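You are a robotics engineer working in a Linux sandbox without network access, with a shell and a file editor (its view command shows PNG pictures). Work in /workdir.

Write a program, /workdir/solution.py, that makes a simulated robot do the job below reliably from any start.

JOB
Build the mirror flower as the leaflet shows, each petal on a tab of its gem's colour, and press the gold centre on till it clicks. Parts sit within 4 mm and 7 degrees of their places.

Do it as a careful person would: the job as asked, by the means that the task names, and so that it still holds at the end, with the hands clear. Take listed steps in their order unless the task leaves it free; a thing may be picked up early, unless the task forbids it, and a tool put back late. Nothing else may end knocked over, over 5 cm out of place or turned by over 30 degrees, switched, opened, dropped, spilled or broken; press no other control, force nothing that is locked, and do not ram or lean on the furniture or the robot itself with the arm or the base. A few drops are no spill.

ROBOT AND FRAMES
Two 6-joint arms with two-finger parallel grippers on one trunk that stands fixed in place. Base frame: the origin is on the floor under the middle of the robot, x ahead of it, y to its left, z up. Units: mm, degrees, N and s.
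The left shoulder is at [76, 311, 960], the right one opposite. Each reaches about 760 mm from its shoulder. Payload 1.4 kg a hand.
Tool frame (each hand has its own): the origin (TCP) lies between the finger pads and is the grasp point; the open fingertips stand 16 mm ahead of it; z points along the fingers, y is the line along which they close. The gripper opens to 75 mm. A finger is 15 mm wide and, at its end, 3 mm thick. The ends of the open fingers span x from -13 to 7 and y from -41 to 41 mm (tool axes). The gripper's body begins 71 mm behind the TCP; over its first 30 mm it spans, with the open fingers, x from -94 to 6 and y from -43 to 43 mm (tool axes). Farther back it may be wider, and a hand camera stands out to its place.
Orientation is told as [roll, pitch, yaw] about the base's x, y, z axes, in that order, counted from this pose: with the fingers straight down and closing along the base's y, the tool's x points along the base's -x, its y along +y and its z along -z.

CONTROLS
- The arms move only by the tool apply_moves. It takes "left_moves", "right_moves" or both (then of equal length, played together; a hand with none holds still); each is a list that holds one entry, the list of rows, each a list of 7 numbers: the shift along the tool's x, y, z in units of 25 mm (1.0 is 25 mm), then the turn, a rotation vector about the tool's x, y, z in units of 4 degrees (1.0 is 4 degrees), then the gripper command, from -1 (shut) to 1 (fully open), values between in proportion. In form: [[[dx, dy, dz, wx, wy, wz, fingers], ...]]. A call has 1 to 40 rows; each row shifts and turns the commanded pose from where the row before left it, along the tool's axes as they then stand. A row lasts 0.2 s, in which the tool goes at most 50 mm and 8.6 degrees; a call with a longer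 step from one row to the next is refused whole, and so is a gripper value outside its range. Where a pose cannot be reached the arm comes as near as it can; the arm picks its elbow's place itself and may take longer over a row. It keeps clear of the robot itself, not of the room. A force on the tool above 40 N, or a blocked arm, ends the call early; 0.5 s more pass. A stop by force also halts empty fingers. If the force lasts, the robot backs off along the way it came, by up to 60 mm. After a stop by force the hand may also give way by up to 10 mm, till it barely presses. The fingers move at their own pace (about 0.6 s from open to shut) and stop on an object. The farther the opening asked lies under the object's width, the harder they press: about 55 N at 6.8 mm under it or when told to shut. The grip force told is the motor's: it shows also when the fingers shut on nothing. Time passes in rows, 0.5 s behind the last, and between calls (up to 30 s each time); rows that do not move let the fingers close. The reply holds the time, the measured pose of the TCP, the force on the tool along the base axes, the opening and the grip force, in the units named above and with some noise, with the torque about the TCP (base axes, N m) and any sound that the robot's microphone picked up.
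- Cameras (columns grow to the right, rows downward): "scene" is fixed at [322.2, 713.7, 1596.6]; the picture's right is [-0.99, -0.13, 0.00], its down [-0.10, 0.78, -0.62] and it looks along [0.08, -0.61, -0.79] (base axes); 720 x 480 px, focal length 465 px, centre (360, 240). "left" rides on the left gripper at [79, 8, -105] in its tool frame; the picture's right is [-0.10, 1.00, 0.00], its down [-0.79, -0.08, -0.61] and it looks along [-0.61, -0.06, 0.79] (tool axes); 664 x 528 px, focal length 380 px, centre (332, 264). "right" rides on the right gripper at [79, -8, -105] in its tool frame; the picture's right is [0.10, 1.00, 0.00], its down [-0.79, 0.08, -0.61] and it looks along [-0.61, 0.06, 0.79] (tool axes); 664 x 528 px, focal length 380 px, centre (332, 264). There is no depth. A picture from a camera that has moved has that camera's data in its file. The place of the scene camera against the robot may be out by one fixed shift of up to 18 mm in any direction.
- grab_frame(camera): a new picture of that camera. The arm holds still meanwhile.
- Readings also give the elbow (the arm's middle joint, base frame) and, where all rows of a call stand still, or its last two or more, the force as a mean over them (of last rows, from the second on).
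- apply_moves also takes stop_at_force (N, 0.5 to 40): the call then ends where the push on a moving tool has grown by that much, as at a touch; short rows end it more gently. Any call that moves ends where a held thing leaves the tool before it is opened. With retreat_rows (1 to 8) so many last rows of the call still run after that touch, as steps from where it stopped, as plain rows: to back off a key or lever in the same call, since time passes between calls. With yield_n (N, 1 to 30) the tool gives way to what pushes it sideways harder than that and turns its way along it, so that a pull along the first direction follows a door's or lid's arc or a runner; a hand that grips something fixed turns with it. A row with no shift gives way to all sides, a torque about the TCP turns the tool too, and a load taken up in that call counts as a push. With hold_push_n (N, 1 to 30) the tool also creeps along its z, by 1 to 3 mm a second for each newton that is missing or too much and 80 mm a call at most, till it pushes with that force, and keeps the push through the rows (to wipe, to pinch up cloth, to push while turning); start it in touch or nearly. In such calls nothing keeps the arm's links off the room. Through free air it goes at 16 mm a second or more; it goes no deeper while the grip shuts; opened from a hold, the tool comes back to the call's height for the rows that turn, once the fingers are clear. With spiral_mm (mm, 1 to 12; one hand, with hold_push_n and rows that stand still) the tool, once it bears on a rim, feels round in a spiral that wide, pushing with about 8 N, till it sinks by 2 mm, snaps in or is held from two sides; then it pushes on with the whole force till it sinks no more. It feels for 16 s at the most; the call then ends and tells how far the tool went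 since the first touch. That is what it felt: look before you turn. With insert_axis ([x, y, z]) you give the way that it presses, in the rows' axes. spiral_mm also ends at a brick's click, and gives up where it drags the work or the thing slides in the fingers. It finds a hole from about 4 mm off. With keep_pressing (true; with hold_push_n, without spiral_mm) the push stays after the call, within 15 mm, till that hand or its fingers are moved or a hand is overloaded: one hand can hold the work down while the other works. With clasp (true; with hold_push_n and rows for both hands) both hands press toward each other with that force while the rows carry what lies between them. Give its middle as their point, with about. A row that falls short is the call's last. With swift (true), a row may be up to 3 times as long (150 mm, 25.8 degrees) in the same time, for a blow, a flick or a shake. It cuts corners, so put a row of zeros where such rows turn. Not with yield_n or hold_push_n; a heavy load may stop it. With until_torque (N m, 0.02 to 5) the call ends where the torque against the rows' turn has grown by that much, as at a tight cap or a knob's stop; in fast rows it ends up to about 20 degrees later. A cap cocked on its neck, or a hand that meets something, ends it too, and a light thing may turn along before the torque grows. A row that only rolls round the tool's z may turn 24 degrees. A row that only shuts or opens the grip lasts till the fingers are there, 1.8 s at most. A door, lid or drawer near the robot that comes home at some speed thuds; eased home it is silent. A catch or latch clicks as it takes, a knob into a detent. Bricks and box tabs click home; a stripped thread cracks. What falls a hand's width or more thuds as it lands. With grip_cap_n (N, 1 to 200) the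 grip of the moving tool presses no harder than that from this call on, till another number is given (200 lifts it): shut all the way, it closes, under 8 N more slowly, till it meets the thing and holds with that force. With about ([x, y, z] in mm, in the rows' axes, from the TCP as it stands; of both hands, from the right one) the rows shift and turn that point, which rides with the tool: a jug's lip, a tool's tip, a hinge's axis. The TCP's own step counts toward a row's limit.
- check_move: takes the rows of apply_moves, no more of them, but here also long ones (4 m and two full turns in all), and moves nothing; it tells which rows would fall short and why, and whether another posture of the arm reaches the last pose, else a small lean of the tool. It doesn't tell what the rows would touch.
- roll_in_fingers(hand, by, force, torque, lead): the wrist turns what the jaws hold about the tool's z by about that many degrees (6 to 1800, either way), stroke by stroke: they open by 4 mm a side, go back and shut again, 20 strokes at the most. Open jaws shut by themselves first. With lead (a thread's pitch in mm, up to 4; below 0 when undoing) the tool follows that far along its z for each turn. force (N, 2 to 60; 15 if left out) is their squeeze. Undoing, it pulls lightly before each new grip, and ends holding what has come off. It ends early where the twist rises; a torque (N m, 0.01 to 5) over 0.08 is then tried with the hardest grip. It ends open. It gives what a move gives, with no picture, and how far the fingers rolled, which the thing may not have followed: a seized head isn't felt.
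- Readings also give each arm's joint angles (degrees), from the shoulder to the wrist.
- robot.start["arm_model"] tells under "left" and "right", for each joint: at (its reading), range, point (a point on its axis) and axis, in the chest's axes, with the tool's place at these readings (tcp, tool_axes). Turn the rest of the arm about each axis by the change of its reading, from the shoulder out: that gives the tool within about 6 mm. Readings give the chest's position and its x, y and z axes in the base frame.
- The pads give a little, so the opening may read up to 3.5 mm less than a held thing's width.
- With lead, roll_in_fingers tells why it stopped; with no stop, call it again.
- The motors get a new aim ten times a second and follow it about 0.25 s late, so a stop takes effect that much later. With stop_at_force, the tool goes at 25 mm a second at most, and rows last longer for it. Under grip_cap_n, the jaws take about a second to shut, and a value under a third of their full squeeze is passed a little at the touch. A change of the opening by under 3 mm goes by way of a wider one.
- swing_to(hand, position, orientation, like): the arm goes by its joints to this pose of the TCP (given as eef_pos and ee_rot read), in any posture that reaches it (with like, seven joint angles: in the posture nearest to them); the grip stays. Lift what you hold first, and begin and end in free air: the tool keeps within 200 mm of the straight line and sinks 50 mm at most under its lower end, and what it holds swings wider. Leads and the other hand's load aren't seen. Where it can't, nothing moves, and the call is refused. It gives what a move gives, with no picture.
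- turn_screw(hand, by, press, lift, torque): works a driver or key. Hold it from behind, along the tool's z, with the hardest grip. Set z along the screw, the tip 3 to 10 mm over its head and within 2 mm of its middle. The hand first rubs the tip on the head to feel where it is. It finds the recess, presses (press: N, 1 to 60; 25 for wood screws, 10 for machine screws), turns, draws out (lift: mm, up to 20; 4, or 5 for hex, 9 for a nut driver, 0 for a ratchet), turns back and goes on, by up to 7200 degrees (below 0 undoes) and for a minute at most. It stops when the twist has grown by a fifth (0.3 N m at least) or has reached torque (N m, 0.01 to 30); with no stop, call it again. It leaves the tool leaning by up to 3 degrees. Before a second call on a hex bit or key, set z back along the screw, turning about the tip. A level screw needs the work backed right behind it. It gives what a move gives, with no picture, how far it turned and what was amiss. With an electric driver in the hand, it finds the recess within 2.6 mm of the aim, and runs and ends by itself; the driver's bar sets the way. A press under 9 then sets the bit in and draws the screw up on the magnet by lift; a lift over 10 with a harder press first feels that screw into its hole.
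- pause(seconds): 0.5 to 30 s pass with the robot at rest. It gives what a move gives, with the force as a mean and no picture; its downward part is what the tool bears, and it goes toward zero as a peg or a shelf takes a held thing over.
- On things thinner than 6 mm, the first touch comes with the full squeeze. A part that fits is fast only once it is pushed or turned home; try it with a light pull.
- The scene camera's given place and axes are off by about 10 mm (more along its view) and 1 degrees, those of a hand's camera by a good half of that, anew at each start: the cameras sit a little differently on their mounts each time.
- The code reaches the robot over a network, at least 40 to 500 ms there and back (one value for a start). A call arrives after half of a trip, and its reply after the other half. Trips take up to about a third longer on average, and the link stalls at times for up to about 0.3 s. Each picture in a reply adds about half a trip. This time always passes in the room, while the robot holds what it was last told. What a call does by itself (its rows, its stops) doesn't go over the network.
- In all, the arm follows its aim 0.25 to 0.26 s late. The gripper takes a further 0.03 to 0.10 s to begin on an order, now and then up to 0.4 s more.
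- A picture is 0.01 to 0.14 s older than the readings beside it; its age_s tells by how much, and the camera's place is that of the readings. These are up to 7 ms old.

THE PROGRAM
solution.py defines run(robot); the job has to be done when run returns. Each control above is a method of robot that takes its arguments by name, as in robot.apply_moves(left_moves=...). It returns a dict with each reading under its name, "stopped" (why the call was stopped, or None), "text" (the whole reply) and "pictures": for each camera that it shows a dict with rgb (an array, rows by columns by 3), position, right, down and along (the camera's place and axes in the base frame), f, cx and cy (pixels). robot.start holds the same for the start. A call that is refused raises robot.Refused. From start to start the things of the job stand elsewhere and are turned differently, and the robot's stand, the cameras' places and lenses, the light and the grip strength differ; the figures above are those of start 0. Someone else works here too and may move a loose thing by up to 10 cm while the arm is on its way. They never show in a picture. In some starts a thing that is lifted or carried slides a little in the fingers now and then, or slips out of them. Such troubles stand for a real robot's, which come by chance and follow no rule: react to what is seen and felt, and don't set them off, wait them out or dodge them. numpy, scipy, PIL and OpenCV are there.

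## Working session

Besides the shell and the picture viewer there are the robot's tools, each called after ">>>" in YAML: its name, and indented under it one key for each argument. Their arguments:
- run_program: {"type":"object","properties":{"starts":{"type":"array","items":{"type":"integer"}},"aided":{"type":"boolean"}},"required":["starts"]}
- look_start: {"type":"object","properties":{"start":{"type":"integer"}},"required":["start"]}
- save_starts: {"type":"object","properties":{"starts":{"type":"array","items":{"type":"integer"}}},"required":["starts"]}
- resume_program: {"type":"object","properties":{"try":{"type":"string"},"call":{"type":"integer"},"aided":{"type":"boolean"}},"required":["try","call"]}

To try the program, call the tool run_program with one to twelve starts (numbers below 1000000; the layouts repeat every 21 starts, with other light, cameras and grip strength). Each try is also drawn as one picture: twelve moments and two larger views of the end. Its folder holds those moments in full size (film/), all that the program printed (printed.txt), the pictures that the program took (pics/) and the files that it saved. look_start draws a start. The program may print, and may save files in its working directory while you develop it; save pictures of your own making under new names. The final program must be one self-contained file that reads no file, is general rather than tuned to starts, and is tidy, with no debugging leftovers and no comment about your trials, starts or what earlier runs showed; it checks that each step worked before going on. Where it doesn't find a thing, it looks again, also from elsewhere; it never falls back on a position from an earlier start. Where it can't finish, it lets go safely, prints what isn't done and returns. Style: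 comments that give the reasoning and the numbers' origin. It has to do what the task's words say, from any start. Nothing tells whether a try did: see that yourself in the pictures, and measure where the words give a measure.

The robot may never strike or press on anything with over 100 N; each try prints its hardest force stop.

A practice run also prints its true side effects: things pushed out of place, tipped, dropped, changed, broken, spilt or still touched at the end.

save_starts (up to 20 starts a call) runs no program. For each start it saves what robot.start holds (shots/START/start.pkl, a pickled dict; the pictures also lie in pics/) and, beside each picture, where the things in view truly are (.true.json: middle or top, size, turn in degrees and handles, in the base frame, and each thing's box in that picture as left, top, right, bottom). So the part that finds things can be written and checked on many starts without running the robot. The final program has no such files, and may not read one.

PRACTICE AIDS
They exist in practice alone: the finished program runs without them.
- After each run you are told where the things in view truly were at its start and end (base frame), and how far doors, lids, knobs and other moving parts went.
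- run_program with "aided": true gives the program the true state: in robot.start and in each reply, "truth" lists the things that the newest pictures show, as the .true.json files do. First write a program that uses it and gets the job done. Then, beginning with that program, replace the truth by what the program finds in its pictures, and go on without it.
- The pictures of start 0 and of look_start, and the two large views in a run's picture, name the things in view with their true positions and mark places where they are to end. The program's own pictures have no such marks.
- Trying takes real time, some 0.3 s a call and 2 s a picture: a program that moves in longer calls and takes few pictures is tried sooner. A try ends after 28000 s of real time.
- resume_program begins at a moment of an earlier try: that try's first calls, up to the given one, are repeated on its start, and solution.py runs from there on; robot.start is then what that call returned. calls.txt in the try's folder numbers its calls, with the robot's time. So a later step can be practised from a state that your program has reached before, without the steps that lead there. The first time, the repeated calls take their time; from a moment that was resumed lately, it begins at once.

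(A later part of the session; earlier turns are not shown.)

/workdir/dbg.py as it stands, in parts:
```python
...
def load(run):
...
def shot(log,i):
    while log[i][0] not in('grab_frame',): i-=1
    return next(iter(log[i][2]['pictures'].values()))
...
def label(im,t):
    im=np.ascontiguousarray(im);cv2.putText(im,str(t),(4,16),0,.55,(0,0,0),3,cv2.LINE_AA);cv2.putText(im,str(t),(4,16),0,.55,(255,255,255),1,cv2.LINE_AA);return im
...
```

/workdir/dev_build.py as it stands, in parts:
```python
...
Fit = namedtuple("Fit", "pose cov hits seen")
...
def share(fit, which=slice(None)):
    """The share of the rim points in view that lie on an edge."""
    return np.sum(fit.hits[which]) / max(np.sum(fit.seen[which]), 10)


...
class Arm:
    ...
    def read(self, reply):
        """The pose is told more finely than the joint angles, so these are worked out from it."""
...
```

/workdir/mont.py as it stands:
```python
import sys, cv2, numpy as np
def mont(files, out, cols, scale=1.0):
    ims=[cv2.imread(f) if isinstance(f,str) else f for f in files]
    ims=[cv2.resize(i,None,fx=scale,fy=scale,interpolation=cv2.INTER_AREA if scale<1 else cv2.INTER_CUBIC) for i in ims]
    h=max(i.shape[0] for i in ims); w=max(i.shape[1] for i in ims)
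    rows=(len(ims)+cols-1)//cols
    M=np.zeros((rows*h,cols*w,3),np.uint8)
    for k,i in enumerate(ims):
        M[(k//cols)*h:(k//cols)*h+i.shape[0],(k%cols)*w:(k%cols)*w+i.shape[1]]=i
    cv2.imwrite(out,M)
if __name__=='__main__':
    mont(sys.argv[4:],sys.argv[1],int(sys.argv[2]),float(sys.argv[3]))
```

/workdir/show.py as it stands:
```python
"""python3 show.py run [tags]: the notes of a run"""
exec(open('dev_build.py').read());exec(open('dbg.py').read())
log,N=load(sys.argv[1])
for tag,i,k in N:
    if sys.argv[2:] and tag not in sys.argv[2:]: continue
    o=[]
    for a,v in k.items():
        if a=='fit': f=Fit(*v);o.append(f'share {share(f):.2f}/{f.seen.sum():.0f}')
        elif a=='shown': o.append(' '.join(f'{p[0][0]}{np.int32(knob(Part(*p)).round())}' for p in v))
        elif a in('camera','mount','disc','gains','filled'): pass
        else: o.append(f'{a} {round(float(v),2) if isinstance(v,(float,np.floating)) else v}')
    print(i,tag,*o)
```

```bash
cd /workdir && for r in 138 142 143 151 158 117; do echo "== $r"; python3 show.py 031_start$r carry inspect knock pick 2>/dev/null | awk '/knock/{f=1} f' | grep -v "pick ok True" | cut -c1-130; done; python3 - <<'E'
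exec(open('dev_build.py').read());exec(open('dbg.py').read())
ims=[]
for r in '031_start117','031_start158','031_start151':
    log,N=load(r);fr=[i for i,l in enumerate(log) if l[0]=='grab_frame']
    kn=[j for t,j,k in N if t=='knock'][0]
    for i in [i for i in fr if i>kn][0],fr[-2],fr[-1]: ims.append(label(shot(log,i)['rgb'][...,::-1],f'{r}:{i}'))
mont(ims,'v.png',3,1)
E
```

```text
== 138
241 knock
241 carry text right blue [ 594.13 -437.21  770.65] -> 1 turn 15 lean 25 tilt 0/1
262 carry text right blue [ 378.02 -317.34  768.5 ] -> 3 turn -75 lean 20 tilt 0/0
312 inspect
312 carry text left blue [397.38 -46.91 784.3 ] -> None turn 45 lean 0 tilt 0/0
319 pick ok False
319 carry text left blue [384.83 -53.85 782.66] -> None turn 15 lean 0 tilt 0/24
330 carry text right red [387.41  19.79 781.3 ] -> 4 turn -15 lean 0 tilt 0/8
352 inspect
352 carry text left blue [329.37 193.58 767.3 ] -> 5 turn 45 lean 0 tilt 0/0
377 carry text right blue [324.39 117.68 768.73] -> 9 turn -45 lean 0 tilt 0/2
397 carry text right blue [ 524.26 -243.11  769.1 ] -> 3 turn -105 lean 20 tilt 0/0
417 inspect
417 carry text right gold [ 493.29 -432.62  758.74] -> 10 turn -105 lean 0 tilt 0/2
439 inspect
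== 142
283 knock
283 carry text right blue [ 513.6  -258.1   768.55] -> 9 turn 105 lean 20 tilt 0/0
318 inspect
318 carry text right blue [ 519.87 -100.08  793.52] -> None turn 45 lean 25 tilt 0/12
330 carry text right blue [ 438.65 -124.97  786.88] -> None turn 45 lean 0 tilt 0/0
336 pick ok False
336 carry text right blue [ 427.34 -136.84  788.2 ] -> None turn 15 lean 0 tilt 0/22
348 carry text right red [ 491.31 -152.58  782.27] -> 8 turn 15 lean 0 tilt 0/8
372 inspect
372 carry text right blue [ 321.98 -416.86  769.88] -> 7 turn 45 lean 0 tilt 0/0
390 carry text right blue [321.98 103.14 769.88] -> 9 turn -15 lean 10 tilt 0/0
412 inspect
412 carry text right gold [ 584.21 -495.48  757.01] -> 10 turn -15 lean 25 tilt 0/7
437 inspect
== 143
211 knock
223 inspect
223 carry text left blue [341.68  -1.41 785.41] -> None turn 45 lean 0 tilt 0/0
236 carry text right red [336.62  49.71 783.73] -> 4 turn -15 lean 10 tilt 0/2
260 inspect
260 carry text left blue [273.3  162.11 771.03] -> 5 turn 45 lean 0 tilt 0/1
278 carry text right blue [ 476.83 -298.64  767.13] -> 9 turn 75 lean 20 tilt 0/0
297 carry text right blue [ 305.03 -286.37  767.32] -> 3 turn -75 lean 20 tilt 0/1
321 inspect
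321 carry text right gold [ 472.3  -369.32  759.93] -> 10 turn -105 lean 0 tilt 0/0
358 inspect
== 151
280 knock
286 inspect
286 carry text right blue [575.31 -49.78 783.63] -> None turn -15 lean 25 tilt 0/0
294 pick ok False
294 carry text right blue [585.7  -48.54 791.14] -> None turn 15 lean 40 tilt 0/13
310 carry text left blue [490.47 -17.97 789.43] -> None turn -75 lean 10 tilt 0/13
323 carry text right red [553.03   5.71 781.19] -> 2 turn -45 lean 35 tilt 0/9
349 inspect
349 carry text right blue [377.57  67.21 766.63] -> 3 turn -45 lean 20 tilt 0/0
367 carry text right blue [ 377.57 -452.79  766.63] -> 1 turn 15 lean 30 tilt 0/0
407 inspect
407 carry text right gold [ 633.82 -530.03  751.85] -> 10 turn -15 lean 35 tilt 0/4
432 inspect
== 158
234 knock
234 carry text right blue [ 602.12 -105.46  774.94] -> 9 turn 45 lean 35 tilt 0/2
258 carry text right blue [ 609.97 -310.81  775.53] -> None turn -135 lean 30 tilt 0/0
263 pick ok False
263 carry text right blue [ 611.28 -326.97  771.89] -> None turn -135 lean 30 tilt 0/0
276 carry text left blue [328.1  221.39 772.65] -> 1 turn 45 lean 0 tilt 0/0
315 inspect
315 carry text left blue [523.23 105.59 797.02] -> None turn -45 lean 25 tilt 0/12
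328 carry text left blue [442.79 129.56 789.68] -> None turn -45 lean 0 tilt 0/0
333 pick ok False
333 carry text left blue [423.42 142.51 788.44] -> None turn -45 lean 0 tilt 0/18
344 carry text left red [485.68 160.86 788.08] -> 2 turn 15 lean 0 tilt 0/8
366 inspect
366 carry text left blue [323.91 224.22 773.84] -> 3 turn -45 lean 0 tilt 0/1
388 carry text left blue [327.8  422.04 772.68] -> 1 turn -45 lean 10 tilt 0/0
412 inspect
412 carry text left gold [ 330.71 -158.87  768.09] -> 10 turn -75 lean 20 tilt 0/0
432 inspect
== 117
267 knock
273 inspect
273 carry text right blue [528.38  -3.02 783.74] -> None turn -15 lean 25 tilt 0/0
280 pick ok False
280 carry text right blue [538.12   8.54 790.12] -> None turn -45 lean 25 tilt 0/2
285 pick ok False
285 carry text right blue [537.23 -91.37 787.97] -> None turn 15 lean 20 tilt 0/13
300 carry text left blue [553.46  19.91 767.7 ] -> None turn 165 lean 30 tilt 0/5
307 pick ok False
307 carry text left blue [528.58  17.61 799.94] -> None turn -75 lean 30 tilt 0/10
322 carry text right red [574.55 -36.06 780.92] -> 0 turn 15 lean 35 tilt 0/8
346 inspect
346 carry text right blue [ 330.49 -405.84  766.74] -> 9 turn 15 lean 20 tilt 0/0
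368 carry text right blue [330.49 154.16 766.74] -> 1 turn -15 lean 25 tilt 0/0
390 inspect
390 carry text right gold [ 487.61 -422.13  759.33] -> 10 turn -105 lean 10 tilt 0/1
427 inspect
```

View /workdir/v.png

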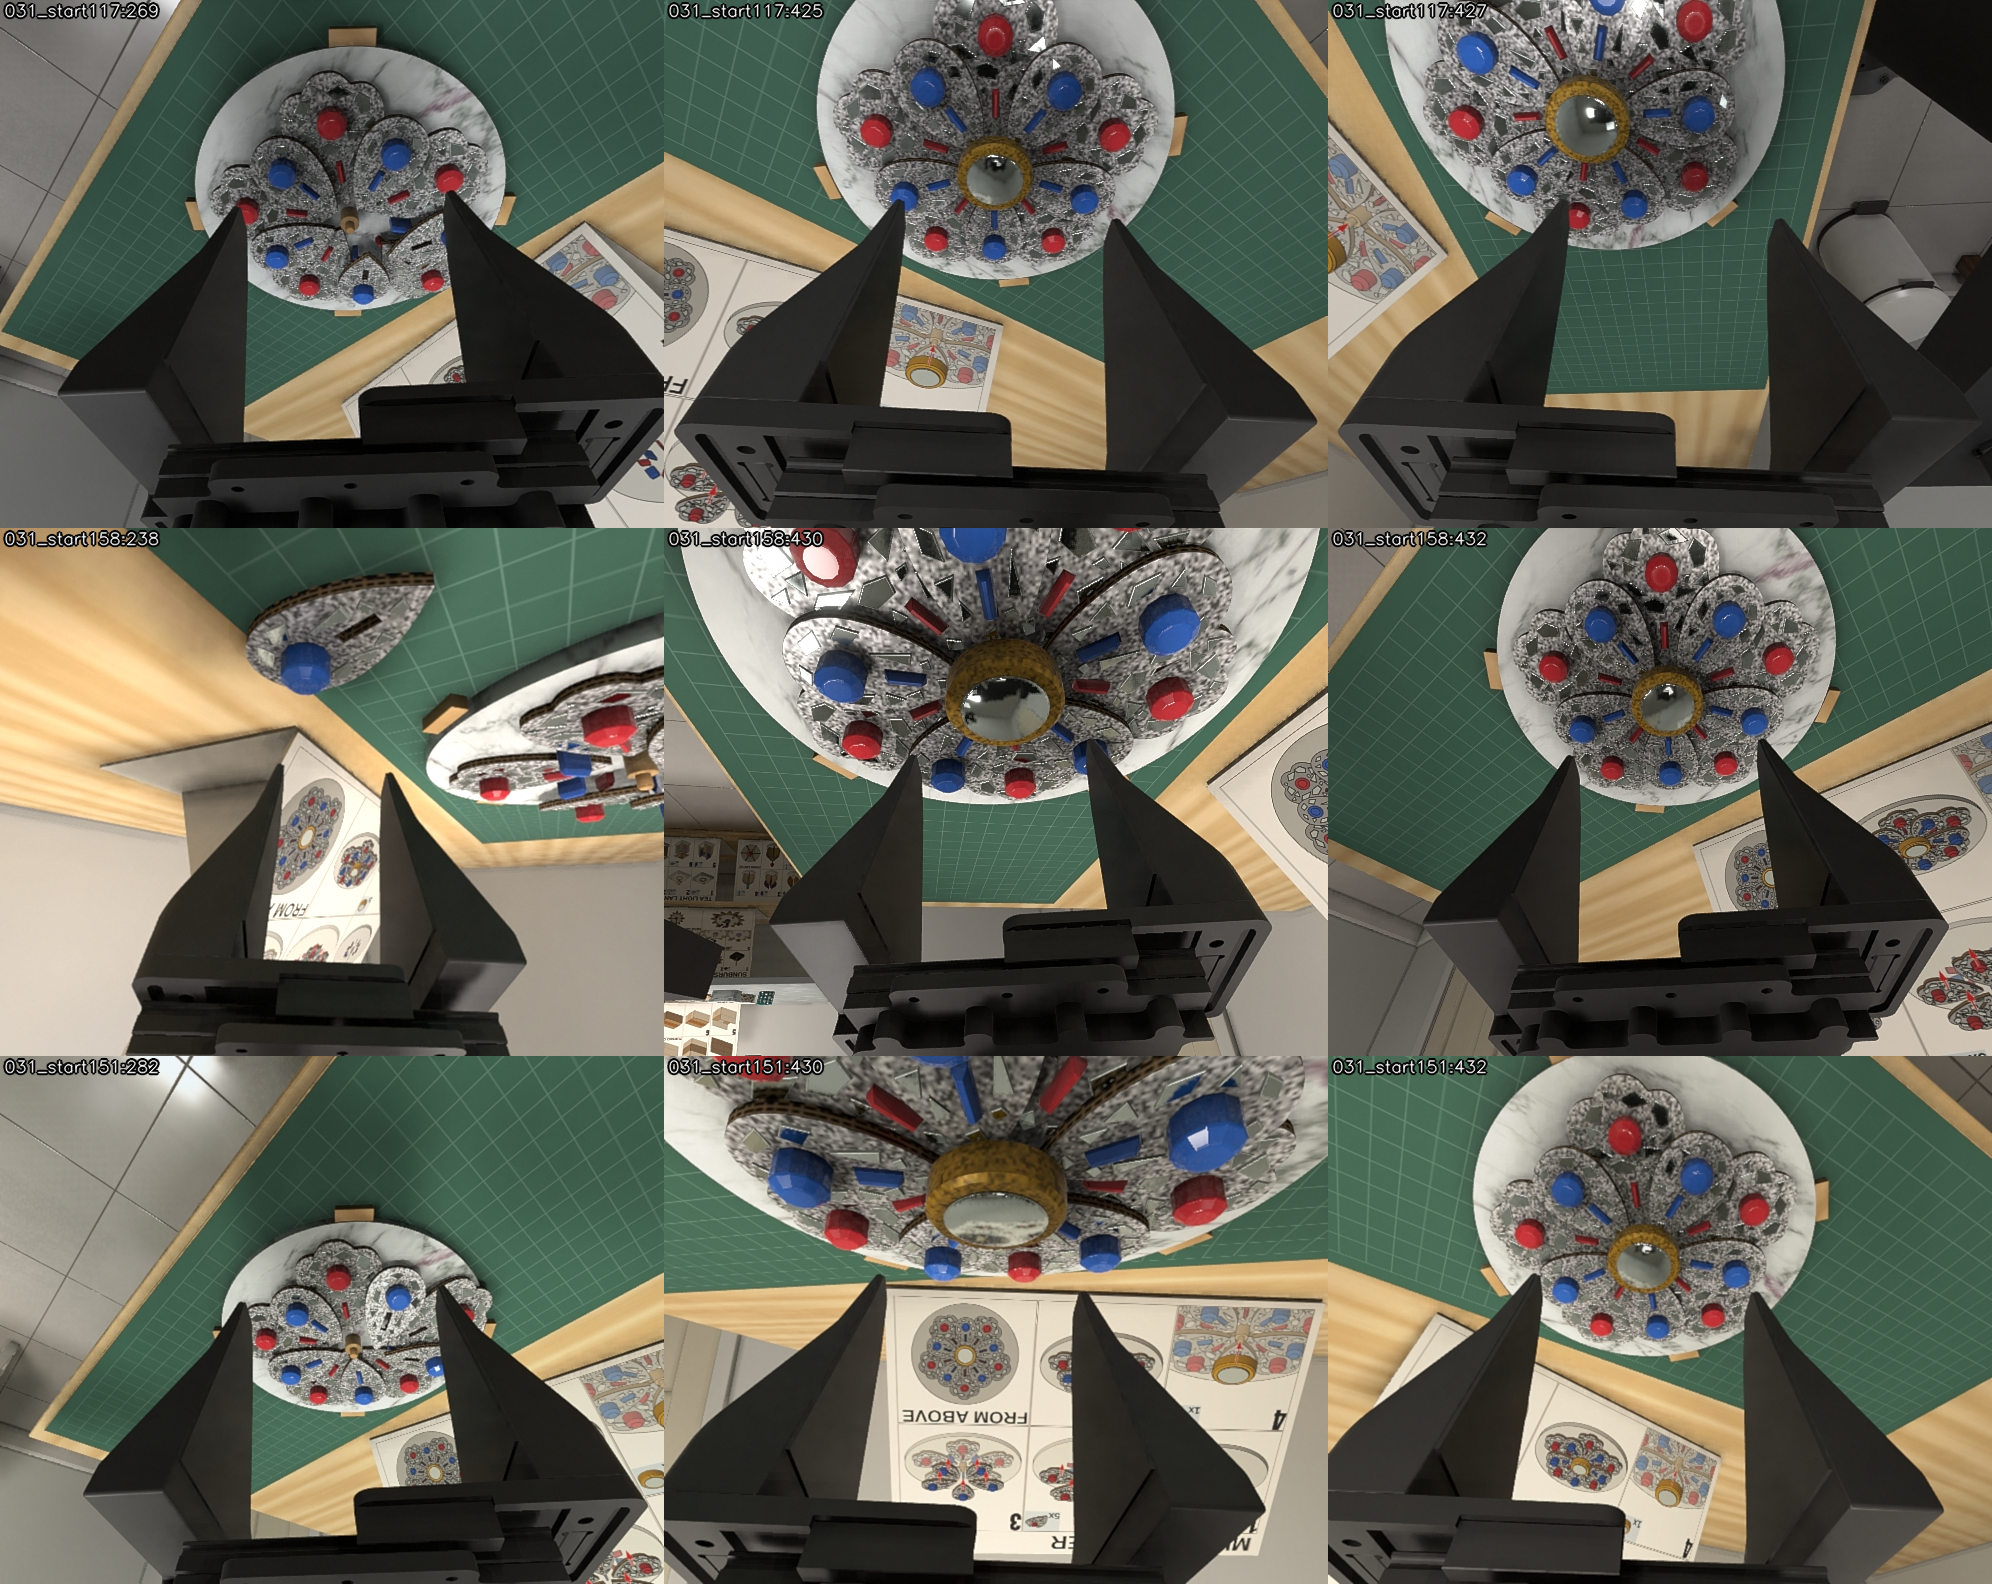

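```bash
cd /workdir && cat final.py src/dev2.py src/dev_drop.py > solution.py
```

```text
(no output)
```

>>> run_program:
  starts: [126,127,128,129,131,132,134,135,140,154]

```text
start 126: the program ran to its end; ended at 786 s after 336 calls; force stops 0; side effects: none; picture: runs/032_start126/film.png
truly, at the start (base frame, mm): large flower petal middle [502.0, 441.0, 755.0], turned -79.0 degrees; large flower petal middle [380.0, 283.0, 758.0], turned -90.0 degrees; large flower petal middle [369.0, 194.0, 758.0], turned 90.0 degrees; large flower petal middle [341.0, 447.0, 754.0], turned 93.0 degrees; large flower petal middle [562.0, 205.0, 758.0], turned -16.0 degrees; small flower petal middle [329.0, -187.0, 758.0], turned 98.0 degrees; small flower petal middle [436.0, -193.0, 758.0], turned -31.0 degrees; small flower petal middle [408.0, -383.0, 758.0], turned -45.0 degrees; small flower petal middle [306.0, -313.0, 758.0], turned -23.0 degrees; small flower petal middle [617.0, -384.0, 758.0], turned 42.0 degrees; gold flower centre middle [565.0, -245.0, 755.0], turned -50.0 degrees; marble disc middle [467.0, 0.0, 765.0], turned -90.0 degrees; green project board middle [455.0, 0.0, 748.0], turned -90.0 degrees
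truly, at the end (base frame, mm): large flower petal middle [485.0, -64.0, 768.0], turned -162.0 degrees; large flower petal middle [412.0, -39.0, 768.0], turned 125.0 degrees; large flower petal middle [412.0, 38.0, 768.0], turned 55.0 degrees; large flower petal middle [486.0, 61.0, 768.0], turned -18.0 degrees; large flower petal middle [531.0, -1.0, 768.0], turned -90.0 degrees; small flower petal middle [410.0, 0.0, 775.0], turned 89.0 degrees; small flower petal middle [510.0, -34.0, 775.0], turned -126.0 degrees; small flower petal middle [448.0, -53.0, 775.0], turned 161.0 degrees; small flower petal middle [511.0, 32.0, 775.0], turned -55.0 degrees; small flower petal middle [449.0, 51.0, 775.0], turned 17.0 degrees; gold flower centre middle [466.0, -1.0, 780.0], turned -21.0 degrees
INJECTED drop at call 162 [399.0, 146.2, 970.1] width 75.2 -> 0.0
Trouble: the left arm fell short: the held thing left the tool
INJECTED drop at call 174 [339.2, -379.6, 1009.6] width 75.0 -> 0.0
Trouble: the right arm fell short: the held thing left the tool
INJECTED drop at call 192 [421.3, -371.5, 798.5] width 19.2 -> 0.0
Trouble: the right arm fell short: the held thing left the tool
The flower is built.
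calls 337 real 668 cpu 62

start 127: the program ran to its end; ended at 840 s after 322 calls; force stops 0; side effects: none; picture: runs/032_start127/film.png
truly, at the start (base frame, mm): large flower petal middle [353.0, 467.0, 759.0], turned 1.0 degrees; large flower petal middle [380.0, 333.0, 758.0], turned -90.0 degrees; large flower petal middle [369.0, 244.0, 758.0], turned 90.0 degrees; large flower petal middle [510.0, 465.0, 758.0], turned 123.0 degrees; large flower petal middle [515.0, 348.0, 758.0], turned 88.0 degrees; small flower petal middle [365.0, -141.0, 758.0], turned -86.0 degrees; small flower petal middle [413.0, -276.0, 758.0], turned -1.0 degrees; small flower petal middle [323.0, -357.0, 758.0], turned 9.0 degrees; small flower petal middle [524.0, -225.0, 758.0], turned -8.0 degrees; small flower petal middle [634.0, -263.0, 756.0], turned -147.0 degrees; gold flower centre middle [318.0, -236.0, 755.0], turned 80.0 degrees; marble disc middle [467.0, 50.0, 765.0], turned -90.0 degrees; green project board middle [455.0, 50.0, 748.0], turned -90.0 degrees
truly, at the end (base frame, mm): large flower petal middle [485.0, 113.0, 768.0], turned -17.0 degrees; large flower petal middle [531.0, 51.0, 768.0], turned -90.0 degrees; large flower petal middle [412.0, 11.0, 768.0], turned 126.0 degrees; large flower petal middle [486.0, -12.0, 768.0], turned -161.0 degrees; large flower petal middle [412.0, 88.0, 768.0], turned 55.0 degrees; small flower petal middle [449.0, -3.0, 775.0], turned 162.0 degrees; small flower petal middle [449.0, 102.0, 775.0], turned 18.0 degrees; small flower petal middle [411.0, 50.0, 775.0], turned 90.0 degrees; small flower petal middle [510.0, 82.0, 775.0], turned -54.0 degrees; small flower petal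 middle [511.0, 18.0, 775.0], turned -124.0 degrees; gold flower centre middle [466.0, 50.0, 780.0], turned -161.0 degrees
INJECTED drop at call 210 [441.1, 111.9, 848.0] width 19.1 -> 0.0
Trouble: the right arm fell short: the held thing left the tool
INJECTED drop at call 222 [401.5, -125.6, 955.8] width 74.5 -> 0.1
Trouble: the right arm fell short: the held thing left the tool
INJECTED drop at call 290 [320.2, -240.7, 796.9] width 52.7 -> 0.1
Trouble: the right arm fell short: the held thing left the tool
The flower is built.
calls 323 real 689 cpu 80

start 128: the program ran to its end; ended at 902 s after 337 calls; force stops 0; side effects: none; picture: runs/032_start128/film.png
truly, at the start (base frame, mm): large flower petal middle [393.0, 391.0, 756.0], turned 5.0 degrees; large flower petal middle [380.0, 262.0, 758.0], turned -67.0 degrees; large flower petal middle [369.0, 144.0, 758.0], turned 90.0 degrees; large flower petal middle [621.0, 303.0, 758.0], turned 12.0 degrees; large flower petal middle [554.0, 165.0, 758.0], turned 94.0 degrees; small flower petal middle [509.0, -260.0, 758.0], turned -122.0 degrees; small flower petal middle [636.0, -432.0, 755.0], turned 51.0 degrees; small flower petal middle [340.0, -443.0, 758.0], turned -142.0 degrees; small flower petal middle [457.0, -387.0, 758.0], turned -27.0 degrees; small flower petal middle [643.0, -321.0, 755.0], turned 95.0 degrees; gold flower centre middle [514.0, -490.0, 752.0], turned 65.0 degrees
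truly, at the end (base frame, mm): large flower petal middle [486.0, 12.0, 768.0], turned -18.0 degrees; large flower petal middle [411.0, -88.0, 768.0], turned 124.0 degrees; large flower petal middle [486.0, -113.0, 768.0], turned -162.0 degrees; large flower petal middle [531.0, -51.0, 768.0], turned -91.0 degrees; large flower petal middle [412.0, -11.0, 768.0], turned 54.0 degrees; small flower petal middle [510.0, -83.0, 775.0], turned -126.0 degrees; small flower petal middle [447.0, -103.0, 775.0], turned 161.0 degrees; small flower petal middle [410.0, -51.0, 775.0], turned 90.0 degrees; small flower petal middle [510.0, -19.0, 775.0], turned -55.0 degrees; small flower petal middle [448.0, 2.0, 775.0], turned 20.0 degrees; gold flower centre middle [465.0, -51.0, 780.0], turned -52.0 degrees
INJECTED drop at call 19 [453.8, -122.7, 888.5] width 75.2 -> 0.0
Trouble: the right arm fell short: the held thing left the tool
INJECTED drop at call 42 [447.1, 12.5, 866.4] width 75.2 -> 0.0
Trouble: the left arm fell short: the held thing left the tool
INJECTED drop at call 76 [393.3, 412.4, 819.3] width 19.1 -> 0.0
Trouble: the left arm fell short: the held thing left the tool
The flower is built.
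calls 338 real 717 cpu 63

start 129: the program ran to its end; ended at 725 s after 321 calls; force stops 0; side effects: none; picture: runs/032_start129/film.png
truly, at the start (base frame, mm): large flower petal middle [388.0, 497.0, 755.0], turned -153.0 degrees; large flower petal middle [380.0, 333.0, 758.0], turned -90.0 degrees; large flower petal middle [369.0, 244.0, 758.0], turned 90.0 degrees; large flower petal middle [566.0, 464.0, 758.0], turned -114.0 degrees; large flower petal middle [549.0, 277.0, 758.0], turned -100.0 degrees; small flower petal middle [313.0, -204.0, 758.0], turned -10.0 degrees; small flower petal middle [432.0, -224.0, 758.0], turned -105.0 degrees; small flower petal middle [581.0, -385.0, 756.0], turned -31.0 degrees; small flower petal middle [523.0, -259.0, 758.0], turned -4.0 degrees; small flower petal middle [621.0, -252.0, 758.0], turned -94.0 degrees; gold flower centre middle [462.0, -358.0, 755.0], turned -78.0 degrees
truly, at the end (base frame, mm): large flower petal middle [412.0, 11.0, 768.0], turned 127.0 degrees; large flower petal middle [484.0, 113.0, 768.0], turned -16.0 degrees; large flower petal middle [411.0, 88.0, 768.0], turned 54.0 degrees; large flower petal middle [485.0, -12.0, 768.0], turned -161.0 degrees; large flower petal middle [530.0, 51.0, 768.0], turned -90.0 degrees; small flower petal middle [448.0, -2.0, 775.0], turned 162.0 degrees; small flower petal middle [510.0, 18.0, 775.0], turned -125.0 degrees; small flower petal middle [509.0, 83.0, 775.0], turned -52.0 degrees; gold flower centre middle [465.0, 50.0, 780.0], turned 14.0 degrees
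INJECTED drop at call 39 [444.6, 163.2, 908.7] width 75.1 -> 0.3
Trouble: the left arm fell short: the held thing left the tool
INJECTED drop at call 52 [400.6, 335.2, 823.6] width 19.1 -> 0.2
Trouble: the left arm fell short: the held thing left the tool
INJECTED drop at call 215 [443.6, -227.8, 808.8] width 19.0 -> 0.0
Trouble: the right arm fell short: the held thing left the tool
The flower is built.
calls 322 real 633 cpu 63

start 131: the program ran to its end; ended at 826 s after 326 calls; force stops 0; side effects: none; picture: runs/032_start131/film.png
truly, at the start (base frame, mm): large flower petal middle [454.0, 454.0, 758.0], turned -14.0 degrees; large flower petal middle [430.0, 333.0, 758.0], turned -90.0 degrees; large flower petal middle [419.0, 244.0, 758.0], turned 90.0 degrees; large flower petal middle [637.0, 470.0, 758.0], turned -144.0 degrees; large flower petal middle [585.0, 272.0, 758.0], turned -96.0 degrees; small flower petal middle [443.0, -222.0, 758.0], turned -82.0 degrees; small flower petal middle [681.0, -287.0, 756.0], turned -79.0 degrees; small flower petal middle [469.0, -308.0, 758.0], turned 94.0 degrees; small flower petal middle [628.0, -144.0, 758.0], turned 75.0 degrees; small flower petal middle [565.0, -233.0, 758.0], turned -90.0 degrees; gold flower centre middle [416.0, -388.0, 752.0], turned 63.0 degrees
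truly, at the end (base frame, mm): large flower petal middle [463.0, 90.0, 768.0], turned 55.0 degrees; large flower petal middle [537.0, 115.0, 768.0], turned -17.0 degrees; large flower petal middle [465.0, 13.0, 768.0], turned 127.0 degrees; large flower petal middle [538.0, -10.0, 768.0], turned -161.0 degrees; large flower petal middle [583.0, 53.0, 768.0], turned -89.0 degrees; small flower petal middle [462.0, 52.0, 775.0], turned 90.0 degrees; small flower petal middle [500.0, 104.0, 775.0], turned 18.0 degrees; small flower petal middle [501.0, 0.0, 775.0], turned 163.0 degrees; small flower petal middle [561.0, 86.0, 775.0], turned -53.0 degrees; small flower petal middle [563.0, 20.0, 775.0], turned -125.0 degrees; gold flower centre middle [517.0, 52.0, 780.0], turned -176.0 degrees
INJECTED drop at call 19 [451.9, -63.3, 894.7] width 74.9 -> 0.1
Trouble: the right arm fell short: the held thing left the tool
INJECTED drop at call 43 [425.9, 256.6, 954.6] width 74.9 -> 0.1
Trouble: the left arm fell short: the held thing left the tool
INJECTED drop at call 113 [604.4, 270.8, 823.0] width 19.1 -> 0.3
Trouble: the left arm fell short: the held thing left the tool
The flower is built.
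calls 327 real 682 cpu 58

start 132: the program ran to its end; ended at 943 s after 376 calls; force stops 0; side effects: none; picture: runs/032_start132/film.png
truly, at the start (base frame, mm): large flower petal middle [446.0, 554.0, 750.0], turned 27.0 degrees; large flower petal middle [380.0, 354.0, 758.0], turned 66.0 degrees; large flower petal middle [419.0, 244.0, 758.0], turned 90.0 degrees; large flower petal middle [615.0, 427.0, 758.0], turned 25.0 degrees; large flower petal middle [614.0, 271.0, 758.0], turned -163.0 degrees; small flower petal middle [415.0, -141.0, 758.0], turned -86.0 degrees; small flower petal middle [440.0, -226.0, 758.0], turned 85.0 degrees; small flower petal middle [421.0, -350.0, 758.0], turned -38.0 degrees; small flower petal middle [658.0, -258.0, 758.0], turned 165.0 degrees; small flower petal middle [554.0, -155.0, 758.0], turned -159.0 degrees; gold flower centre middle [531.0, -337.0, 755.0], turned 67.0 degrees
truly, at the end (base frame, mm): large flower petal middle [535.0, 114.0, 768.0], turned -17.0 degrees; large flower petal middle [462.0, 90.0, 768.0], turned 55.0 degrees; large flower petal middle [463.0, 12.0, 768.0], turned 127.0 degrees; large flower petal middle [581.0, 52.0, 768.0], turned -90.0 degrees; large flower petal middle [536.0, -11.0, 768.0], turned -162.0 degrees; small flower petal middle [560.0, 84.0, 775.0], turned -54.0 degrees; small flower petal middle [498.0, 104.0, 775.0], turned 19.0 degrees; small flower petal middle [460.0, 51.0, 775.0], turned 91.0 degrees; small flower petal middle [561.0, 20.0, 775.0], turned -124.0 degrees; small flower petal middle [499.0, -1.0, 775.0], turned 162.0 degrees; gold flower centre middle [516.0, 51.0, 780.0], turned 152.0 degrees
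INJECTED drop at call 38 [428.3, 242.7, 938.8] width 74.9 -> 0.0
Trouble: the left arm fell short: the held thing left the tool
Trouble: the left arm refused a move: the rows must be a list of 1 to 40 entries
INJECTED drop at call 109 [451.1, 87.9, 851.4] width 19.3 -> 0.0
Trouble: the left arm fell short: the held thing left the tool
The flower is built.
calls 377 real 740 cpu 62

start 134: the program ran to its end; ended at 796 s after 331 calls; force stops 0; side effects: none; picture: runs/032_start134/film.png
truly, at the start (base frame, mm): large flower petal middle [386.0, 433.0, 756.0], turned -149.0 degrees; large flower petal middle [381.0, 283.0, 758.0], turned -90.0 degrees; large flower petal middle [369.0, 194.0, 758.0], turned 90.0 degrees; large flower petal middle [546.0, 422.0, 758.0], turned -172.0 degrees; large flower petal middle [510.0, 212.0, 758.0], turned 162.0 degrees; small flower petal middle [429.0, -197.0, 758.0], turned 81.0 degrees; small flower petal middle [390.0, -276.0, 758.0], turned 85.0 degrees; small flower petal middle [337.0, -362.0, 758.0], turned -104.0 degrees; small flower petal middle [581.0, -208.0, 758.0], turned -100.0 degrees; small flower petal middle [515.0, -283.0, 758.0], turned -90.0 degrees; gold flower centre middle [560.0, -406.0, 755.0], turned 139.0 degrees; marble disc middle [467.0, 0.0, 765.0], turned -90.0 degrees; green project board middle [455.0, 0.0, 748.0], turned -90.0 degrees
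truly, at the end (base frame, mm): large flower petal middle [485.0, 62.0, 768.0], turned -18.0 degrees; large flower petal middle [530.0, 0.0, 768.0], turned -90.0 degrees; large flower petal middle [412.0, 38.0, 768.0], turned 54.0 degrees; large flower petal middle [485.0, -63.0, 768.0], turned -162.0 degrees; large flower petal middle [412.0, -39.0, 768.0], turned 126.0 degrees; small flower petal middle [410.0, -1.0, 775.0], turned 91.0 degrees; small flower petal middle [448.0, 52.0, 775.0], turned 18.0 degrees; small flower petal middle [449.0, -53.0, 775.0], turned 162.0 degrees; small flower petal middle [510.0, -32.0, 775.0], turned -126.0 degrees; small flower petal middle [510.0, 32.0, 775.0], turned -54.0 degrees; gold flower centre middle [465.0, 0.0, 780.0], turned 21.0 degrees
INJECTED drop at call 40 [393.5, 218.1, 961.1] width 74.7 -> 0.1
Trouble: the left arm fell short: the held thing left the tool
INJECTED drop at call 91 [346.8, 187.8, 824.3] width 19.2 -> 0.0
Trouble: the left arm fell short: the held thing left the tool
INJECTED drop at call 292 [556.7, -406.5, 799.9] width 52.9 -> 0.0
Trouble: the right arm fell short: the held thing left the tool
The flower is built.
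calls 332 real 667 cpu 64

start 135: the program ran to its end; ended at 925 s after 345 calls; force stops 0; side effects: none; picture: runs/032_start135/film.png
truly, at the start (base frame, mm): large flower petal middle [448.0, 487.0, 756.0], turned -82.0 degrees; large flower petal middle [380.0, 333.0, 758.0], turned -90.0 degrees; large flower petal middle [369.0, 244.0, 758.0], turned 90.0 degrees; large flower petal middle [607.0, 411.0, 758.0], turned -153.0 degrees; large flower petal middle [535.0, 272.0, 758.0], turned -96.0 degrees; small flower petal middle [365.0, -141.0, 758.0], turned -86.0 degrees; small flower petal middle [390.0, -226.0, 758.0], turned 85.0 degrees; small flower petal middle [399.0, -355.0, 758.0], turned 99.0 degrees; small flower petal middle [564.0, -143.0, 758.0], turned -2.0 degrees; small flower petal middle [619.0, -305.0, 758.0], turned 155.0 degrees; gold flower centre middle [453.0, -136.0, 755.0], turned 90.0 degrees; marble disc middle [467.0, 50.0, 765.0], turned -90.0 degrees; green project board middle [455.0, 50.0, 748.0], turned -90.0 degrees
truly, at the end (base frame, mm): large flower petal middle [487.0, 114.0, 768.0], turned -17.0 degrees; large flower petal middle [414.0, 14.0, 768.0], turned 126.0 degrees; large flower petal middle [414.0, 91.0, 768.0], turned 54.0 degrees; large flower petal middle [487.0, -10.0, 768.0], turned -163.0 degrees; large flower petal middle [533.0, 53.0, 768.0], turned -88.0 degrees; small flower petal middle [512.0, 85.0, 775.0], turned -52.0 degrees; small flower petal middle [412.0, 52.0, 775.0], turned 89.0 degrees; small flower petal middle [451.0, -1.0, 775.0], turned 162.0 degrees; small flower petal middle [450.0, 105.0, 775.0], turned 17.0 degrees; small flower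 petal middle [512.0, 20.0, 775.0], turned -125.0 degrees; gold flower centre middle [467.0, 52.0, 780.0], turned 147.0 degrees
INJECTED drop at call 19 [402.9, -136.7, 931.4] width 75.2 -> 0.2
Trouble: the right arm fell short: the held thing left the tool
INJECTED drop at call 284 [461.1, 31.8, 854.9] width 51.1 -> 0.0
Trouble: the right arm fell short: the held thing left the tool
The flower is built.
calls 346 real 772 cpu 87

start 140: the program ran to its end; ended at 997 s after 421 calls; force stops 0; side effects: none; picture: runs/032_start140/film.png
truly, at the start (base frame, mm): large flower petal middle [526.0, 382.0, 756.0], turned 127.0 degrees; large flower petal middle [515.0, 253.0, 758.0], turned 7.0 degrees; large flower petal middle [519.0, 144.0, 758.0], turned 90.0 degrees; large flower petal middle [716.0, 321.0, 758.0], turned -102.0 degrees; large flower petal middle [668.0, 156.0, 758.0], turned 50.0 degrees; small flower petal middle [548.0, -244.0, 758.0], turned -100.0 degrees; small flower petal middle [540.0, -326.0, 758.0], turned 85.0 degrees; small flower petal middle [689.0, -449.0, 758.0], turned -149.0 degrees; small flower petal middle [576.0, -448.0, 758.0], turned 6.0 degrees; small flower petal middle [741.0, -330.0, 758.0], turned -101.0 degrees; gold flower centre middle [472.0, -491.0, 751.0], turned -146.0 degrees
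truly, at the end (base frame, mm): large flower petal middle [562.0, -89.0, 768.0], turned 125.0 degrees; large flower petal middle [637.0, 11.0, 768.0], turned -19.0 degrees; large flower petal middle [636.0, -113.0, 768.0], turned -163.0 degrees; large flower petal middle [682.0, -51.0, 768.0], turned -91.0 degrees; large flower petal middle [564.0, -12.0, 768.0], turned 54.0 degrees; small flower petal middle [661.0, -19.0, 775.0], turned -55.0 degrees; small flower petal middle [599.0, -103.0, 775.0], turned 162.0 degrees; small flower petal middle [661.0, -84.0, 775.0], turned -124.0 degrees; small flower petal middle [560.0, -51.0, 775.0], turned 90.0 degrees; small flower petal middle [599.0, 2.0, 775.0], turned 18.0 degrees; gold flower centre middle [616.0, -51.0, 780.0], turned -26.0 degrees
INJECTED drop at call 19 [511.3, -168.7, 901.9] width 74.9 -> 0.1
Trouble: the right arm fell short: the held thing left the tool
INJECTED drop at call 145 [676.9, 258.2, 856.6] width 19.0 -> 0.3
Trouble: the left arm fell short: the held thing left the tool
INJECTED drop at call 159 [441.3, 232.2, 1013.8] width 75.2 -> 0.0
Trouble: the left arm fell short: the held thing left the tool
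The flower is built.
calls 422 real 810 cpu 86

start 154: the program ran to its end; ended at 941 s after 356 calls; force stops 0; side effects: none; picture: runs/032_start154/film.png
truly, at the start (base frame, mm): large flower petal middle [457.0, 349.0, 755.0], turned -168.0 degrees; large flower petal middle [431.0, 183.0, 758.0], turned -90.0 degrees; large flower petal middle [419.0, 94.0, 758.0], turned 90.0 degrees; large flower petal middle [576.0, 258.0, 758.0], turned 106.0 degrees; large flower petal middle [604.0, 112.0, 758.0], turned -169.0 degrees; small flower petal middle [457.0, -367.0, 758.0], turned -11.0 degrees; small flower petal middle [368.0, -383.0, 758.0], turned 160.0 degrees; small flower petal middle [675.0, -409.0, 757.0], turned 174.0 degrees; small flower petal middle [588.0, -295.0, 758.0], turned -54.0 degrees; small flower petal middle [439.0, -494.0, 758.0], turned -46.0 degrees; gold flower centre middle [544.0, -458.0, 755.0], turned 44.0 degrees; green project board middle [505.0, -100.0, 748.0], turned -90.0 degrees; marble disc middle [517.0, -100.0, 765.0], turned -90.0 degrees
truly, at the end (base frame, mm): large flower petal middle [536.0, -161.0, 768.0], turned -162.0 degrees; large flower petal middle [582.0, -99.0, 768.0], turned -89.0 degrees; large flower petal middle [537.0, -37.0, 768.0], turned -19.0 degrees; large flower petal middle [463.0, -60.0, 768.0], turned 54.0 degrees; large flower petal middle [462.0, -138.0, 768.0], turned 126.0 degrees; small flower petal middle [461.0, -98.0, 775.0], turned 89.0 degrees; small flower petal middle [498.0, -152.0, 775.0], turned 162.0 degrees; small flower petal middle [561.0, -132.0, 775.0], turned -125.0 degrees; small flower petal middle [561.0, -66.0, 775.0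], turned -54.0 degrees; small flower petal middle [499.0, -47.0, 775.0], turned 16.0 degrees; gold flower centre middle [516.0, -99.0, 780.0], turned 74.0 degrees
INJECTED drop at call 19 [444.5, -259.1, 934.9] width 75.1 -> 0.0
Trouble: the right arm fell short: the held thing left the tool
INJECTED drop at call 74 [435.3, 65.1, 848.2] width 19.2 -> 0.0
Trouble: the right arm fell short: the held thing left the tool
INJECTED drop at call 90 [434.8, 65.1, 810.3] width 19.0 -> 0.0
Trouble: the right arm fell short: the held thing left the tool
The flower is built.
calls 357 real 764 cpu 78
```

```bash
cd /workdir && python3 - <<'E'
exec(open('dev_build.py').read());exec(open('dbg.py').read())
import os
log,N=load('032_start132')
for i,(n,kw,o) in enumerate(log):
    if 'refused' in o: r=[v for k,v in kw.items() if 'moves' in k][0][0];print(i,len(r),'last rows',r[-3:])
P=[];S=[];O=[];V=[]
for d in sorted(glob.glob('runs/03[012]_*')):
    log,N=pickle.load(open(d+'/log.pkl','rb'))
    P+=[np.r_[abs(k['miss'][:3]).max(),np.hypot(*k['miss'][3:5]),k['miss'][5]] for t,j,k in N if t=='poised']
    if '030' in d: S+=[k['went'][5] for t,j,k in N if t=='sunk']
    O+=[abs(k['off']) for t,j,k in N if t=='travel']
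    for n,(t,j,k) in enumerate(N):
        if t=='inspect' and '030' in d:
            m=n-1;c=0
            while N[m][0] in('travel','find_disc'): c+=N[m][0]=='travel';m-=1
            V.append((len(k['filled']),c))
P=np.array(P);print('poised max',P.max(0),'min',P.min(0),'p99',np.percentile(P,99,0))
print('sinks',len(S),'on top',sum(s<3.5 for s in S));print('travel off max',np.max(O,0),'p99',np.percentile(O,99,0))
from collections import Counter;print(sorted(Counter(V).items()))
log,N=load('032_start129');fr=[i for i,l in enumerate(log) if l[0]=='grab_frame']
mont([label(shot(log,i)['rgb'][...,::-1],i) for i in fr[-2:]],'v.png',2,1)
E
```

```text
69 42 last rows [[0, 0, 0, 0, 0, 0, -0.2746666666666667], [0, 0, 0, 0, 0, 0, -0.2746666666666667], [0, 0, 0, 0, 0, 0, -0.2746666666666667]]
poised max [ 1.83  3.12 -1.25] min [ 0.15  0.14 -6.7 ] p99 [ 1.37  2.79 -1.52]
sinks 134 on top 2
travel off max [0.99 3.62 3.56 2.62 1.07 1.07] p99 [0.64 1.68 1.95 1.47 0.79 0.65]
[((5, 1), 10), ((5, 2), 2), ((10, 1), 8), ((10, 2), 3), ((10, 3), 1), ((11, 1), 9), ((11, 2), 2), ((11, 3), 1)]
```

View /workdir/v.png

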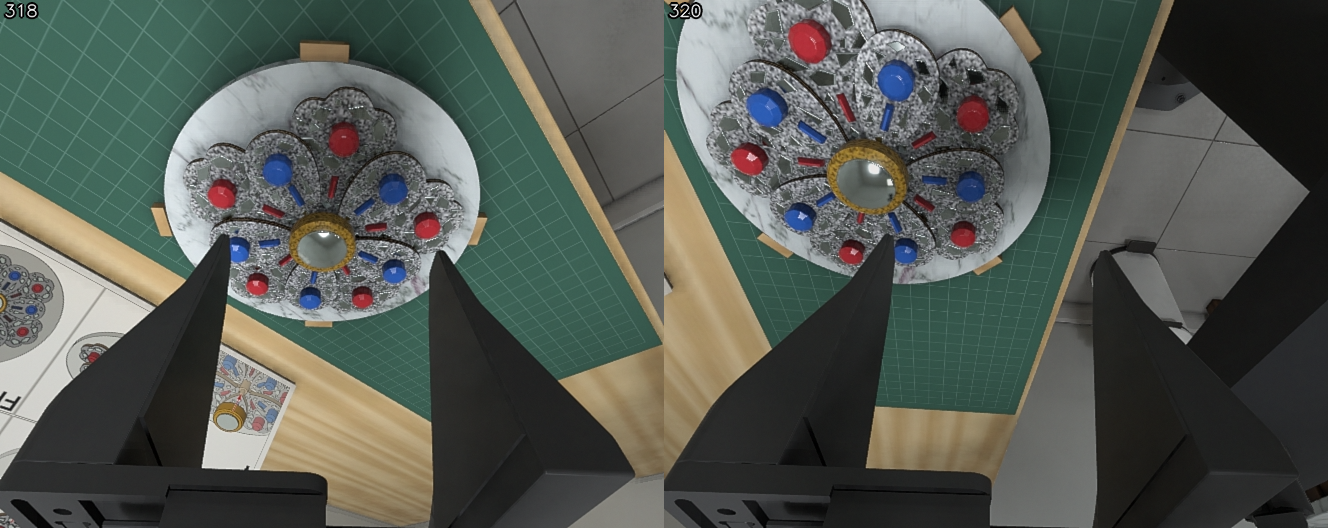

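```bash
cd /workdir && python3 - <<'E'
exec(open('dev_build.py').read());exec(open('dbg.py').read())
import os
ims=[]
for d in sorted(glob.glob('runs/03[02]_*')):
    log,N=load(os.path.basename(d))
    for n,(t,j,k) in enumerate(N):
        if t=='inspect':
            m=n-1;tr=[]
            while N[m][0] in('travel','find_disc'):
                if N[m][0]=='travel': tr.append(N[m][1])
                m-=1
            if len(tr)>=3:
                print(d,len(k['filled']),tr,[(j,round(share(Fit(*k['fit'])),2)) for t,j,k in N[m+1:n] if t=='find_disc'])
                if len(ims)<9: ims+=[label(shot(log,i+1)['rgb'][...,::-1],f'{d[5:]}:{i+1}') for i in tr[2::-1]]
mont(ims,'v.png',3,1)
E
```

```text
runs/030_start141 10 [298, 296, 294] [(295, np.float64(0.87)), (299, np.float64(0.86))]
runs/030_start141 11 [327, 325, 323] [(324, np.float64(0.92)), (328, np.float64(0.89))]
runs/032_start132 1 [120, 118, 116] [(119, np.float64(0.87))]
runs/032_start135 9 [295, 293, 291] [(292, np.float64(0.89)), (294, np.float64(0.84)), (296, np.float64(0.87))]
runs/032_start140 3 [156, 154, 152] [(153, np.float64(0.9)), (157, np.float64(0.9))]
```

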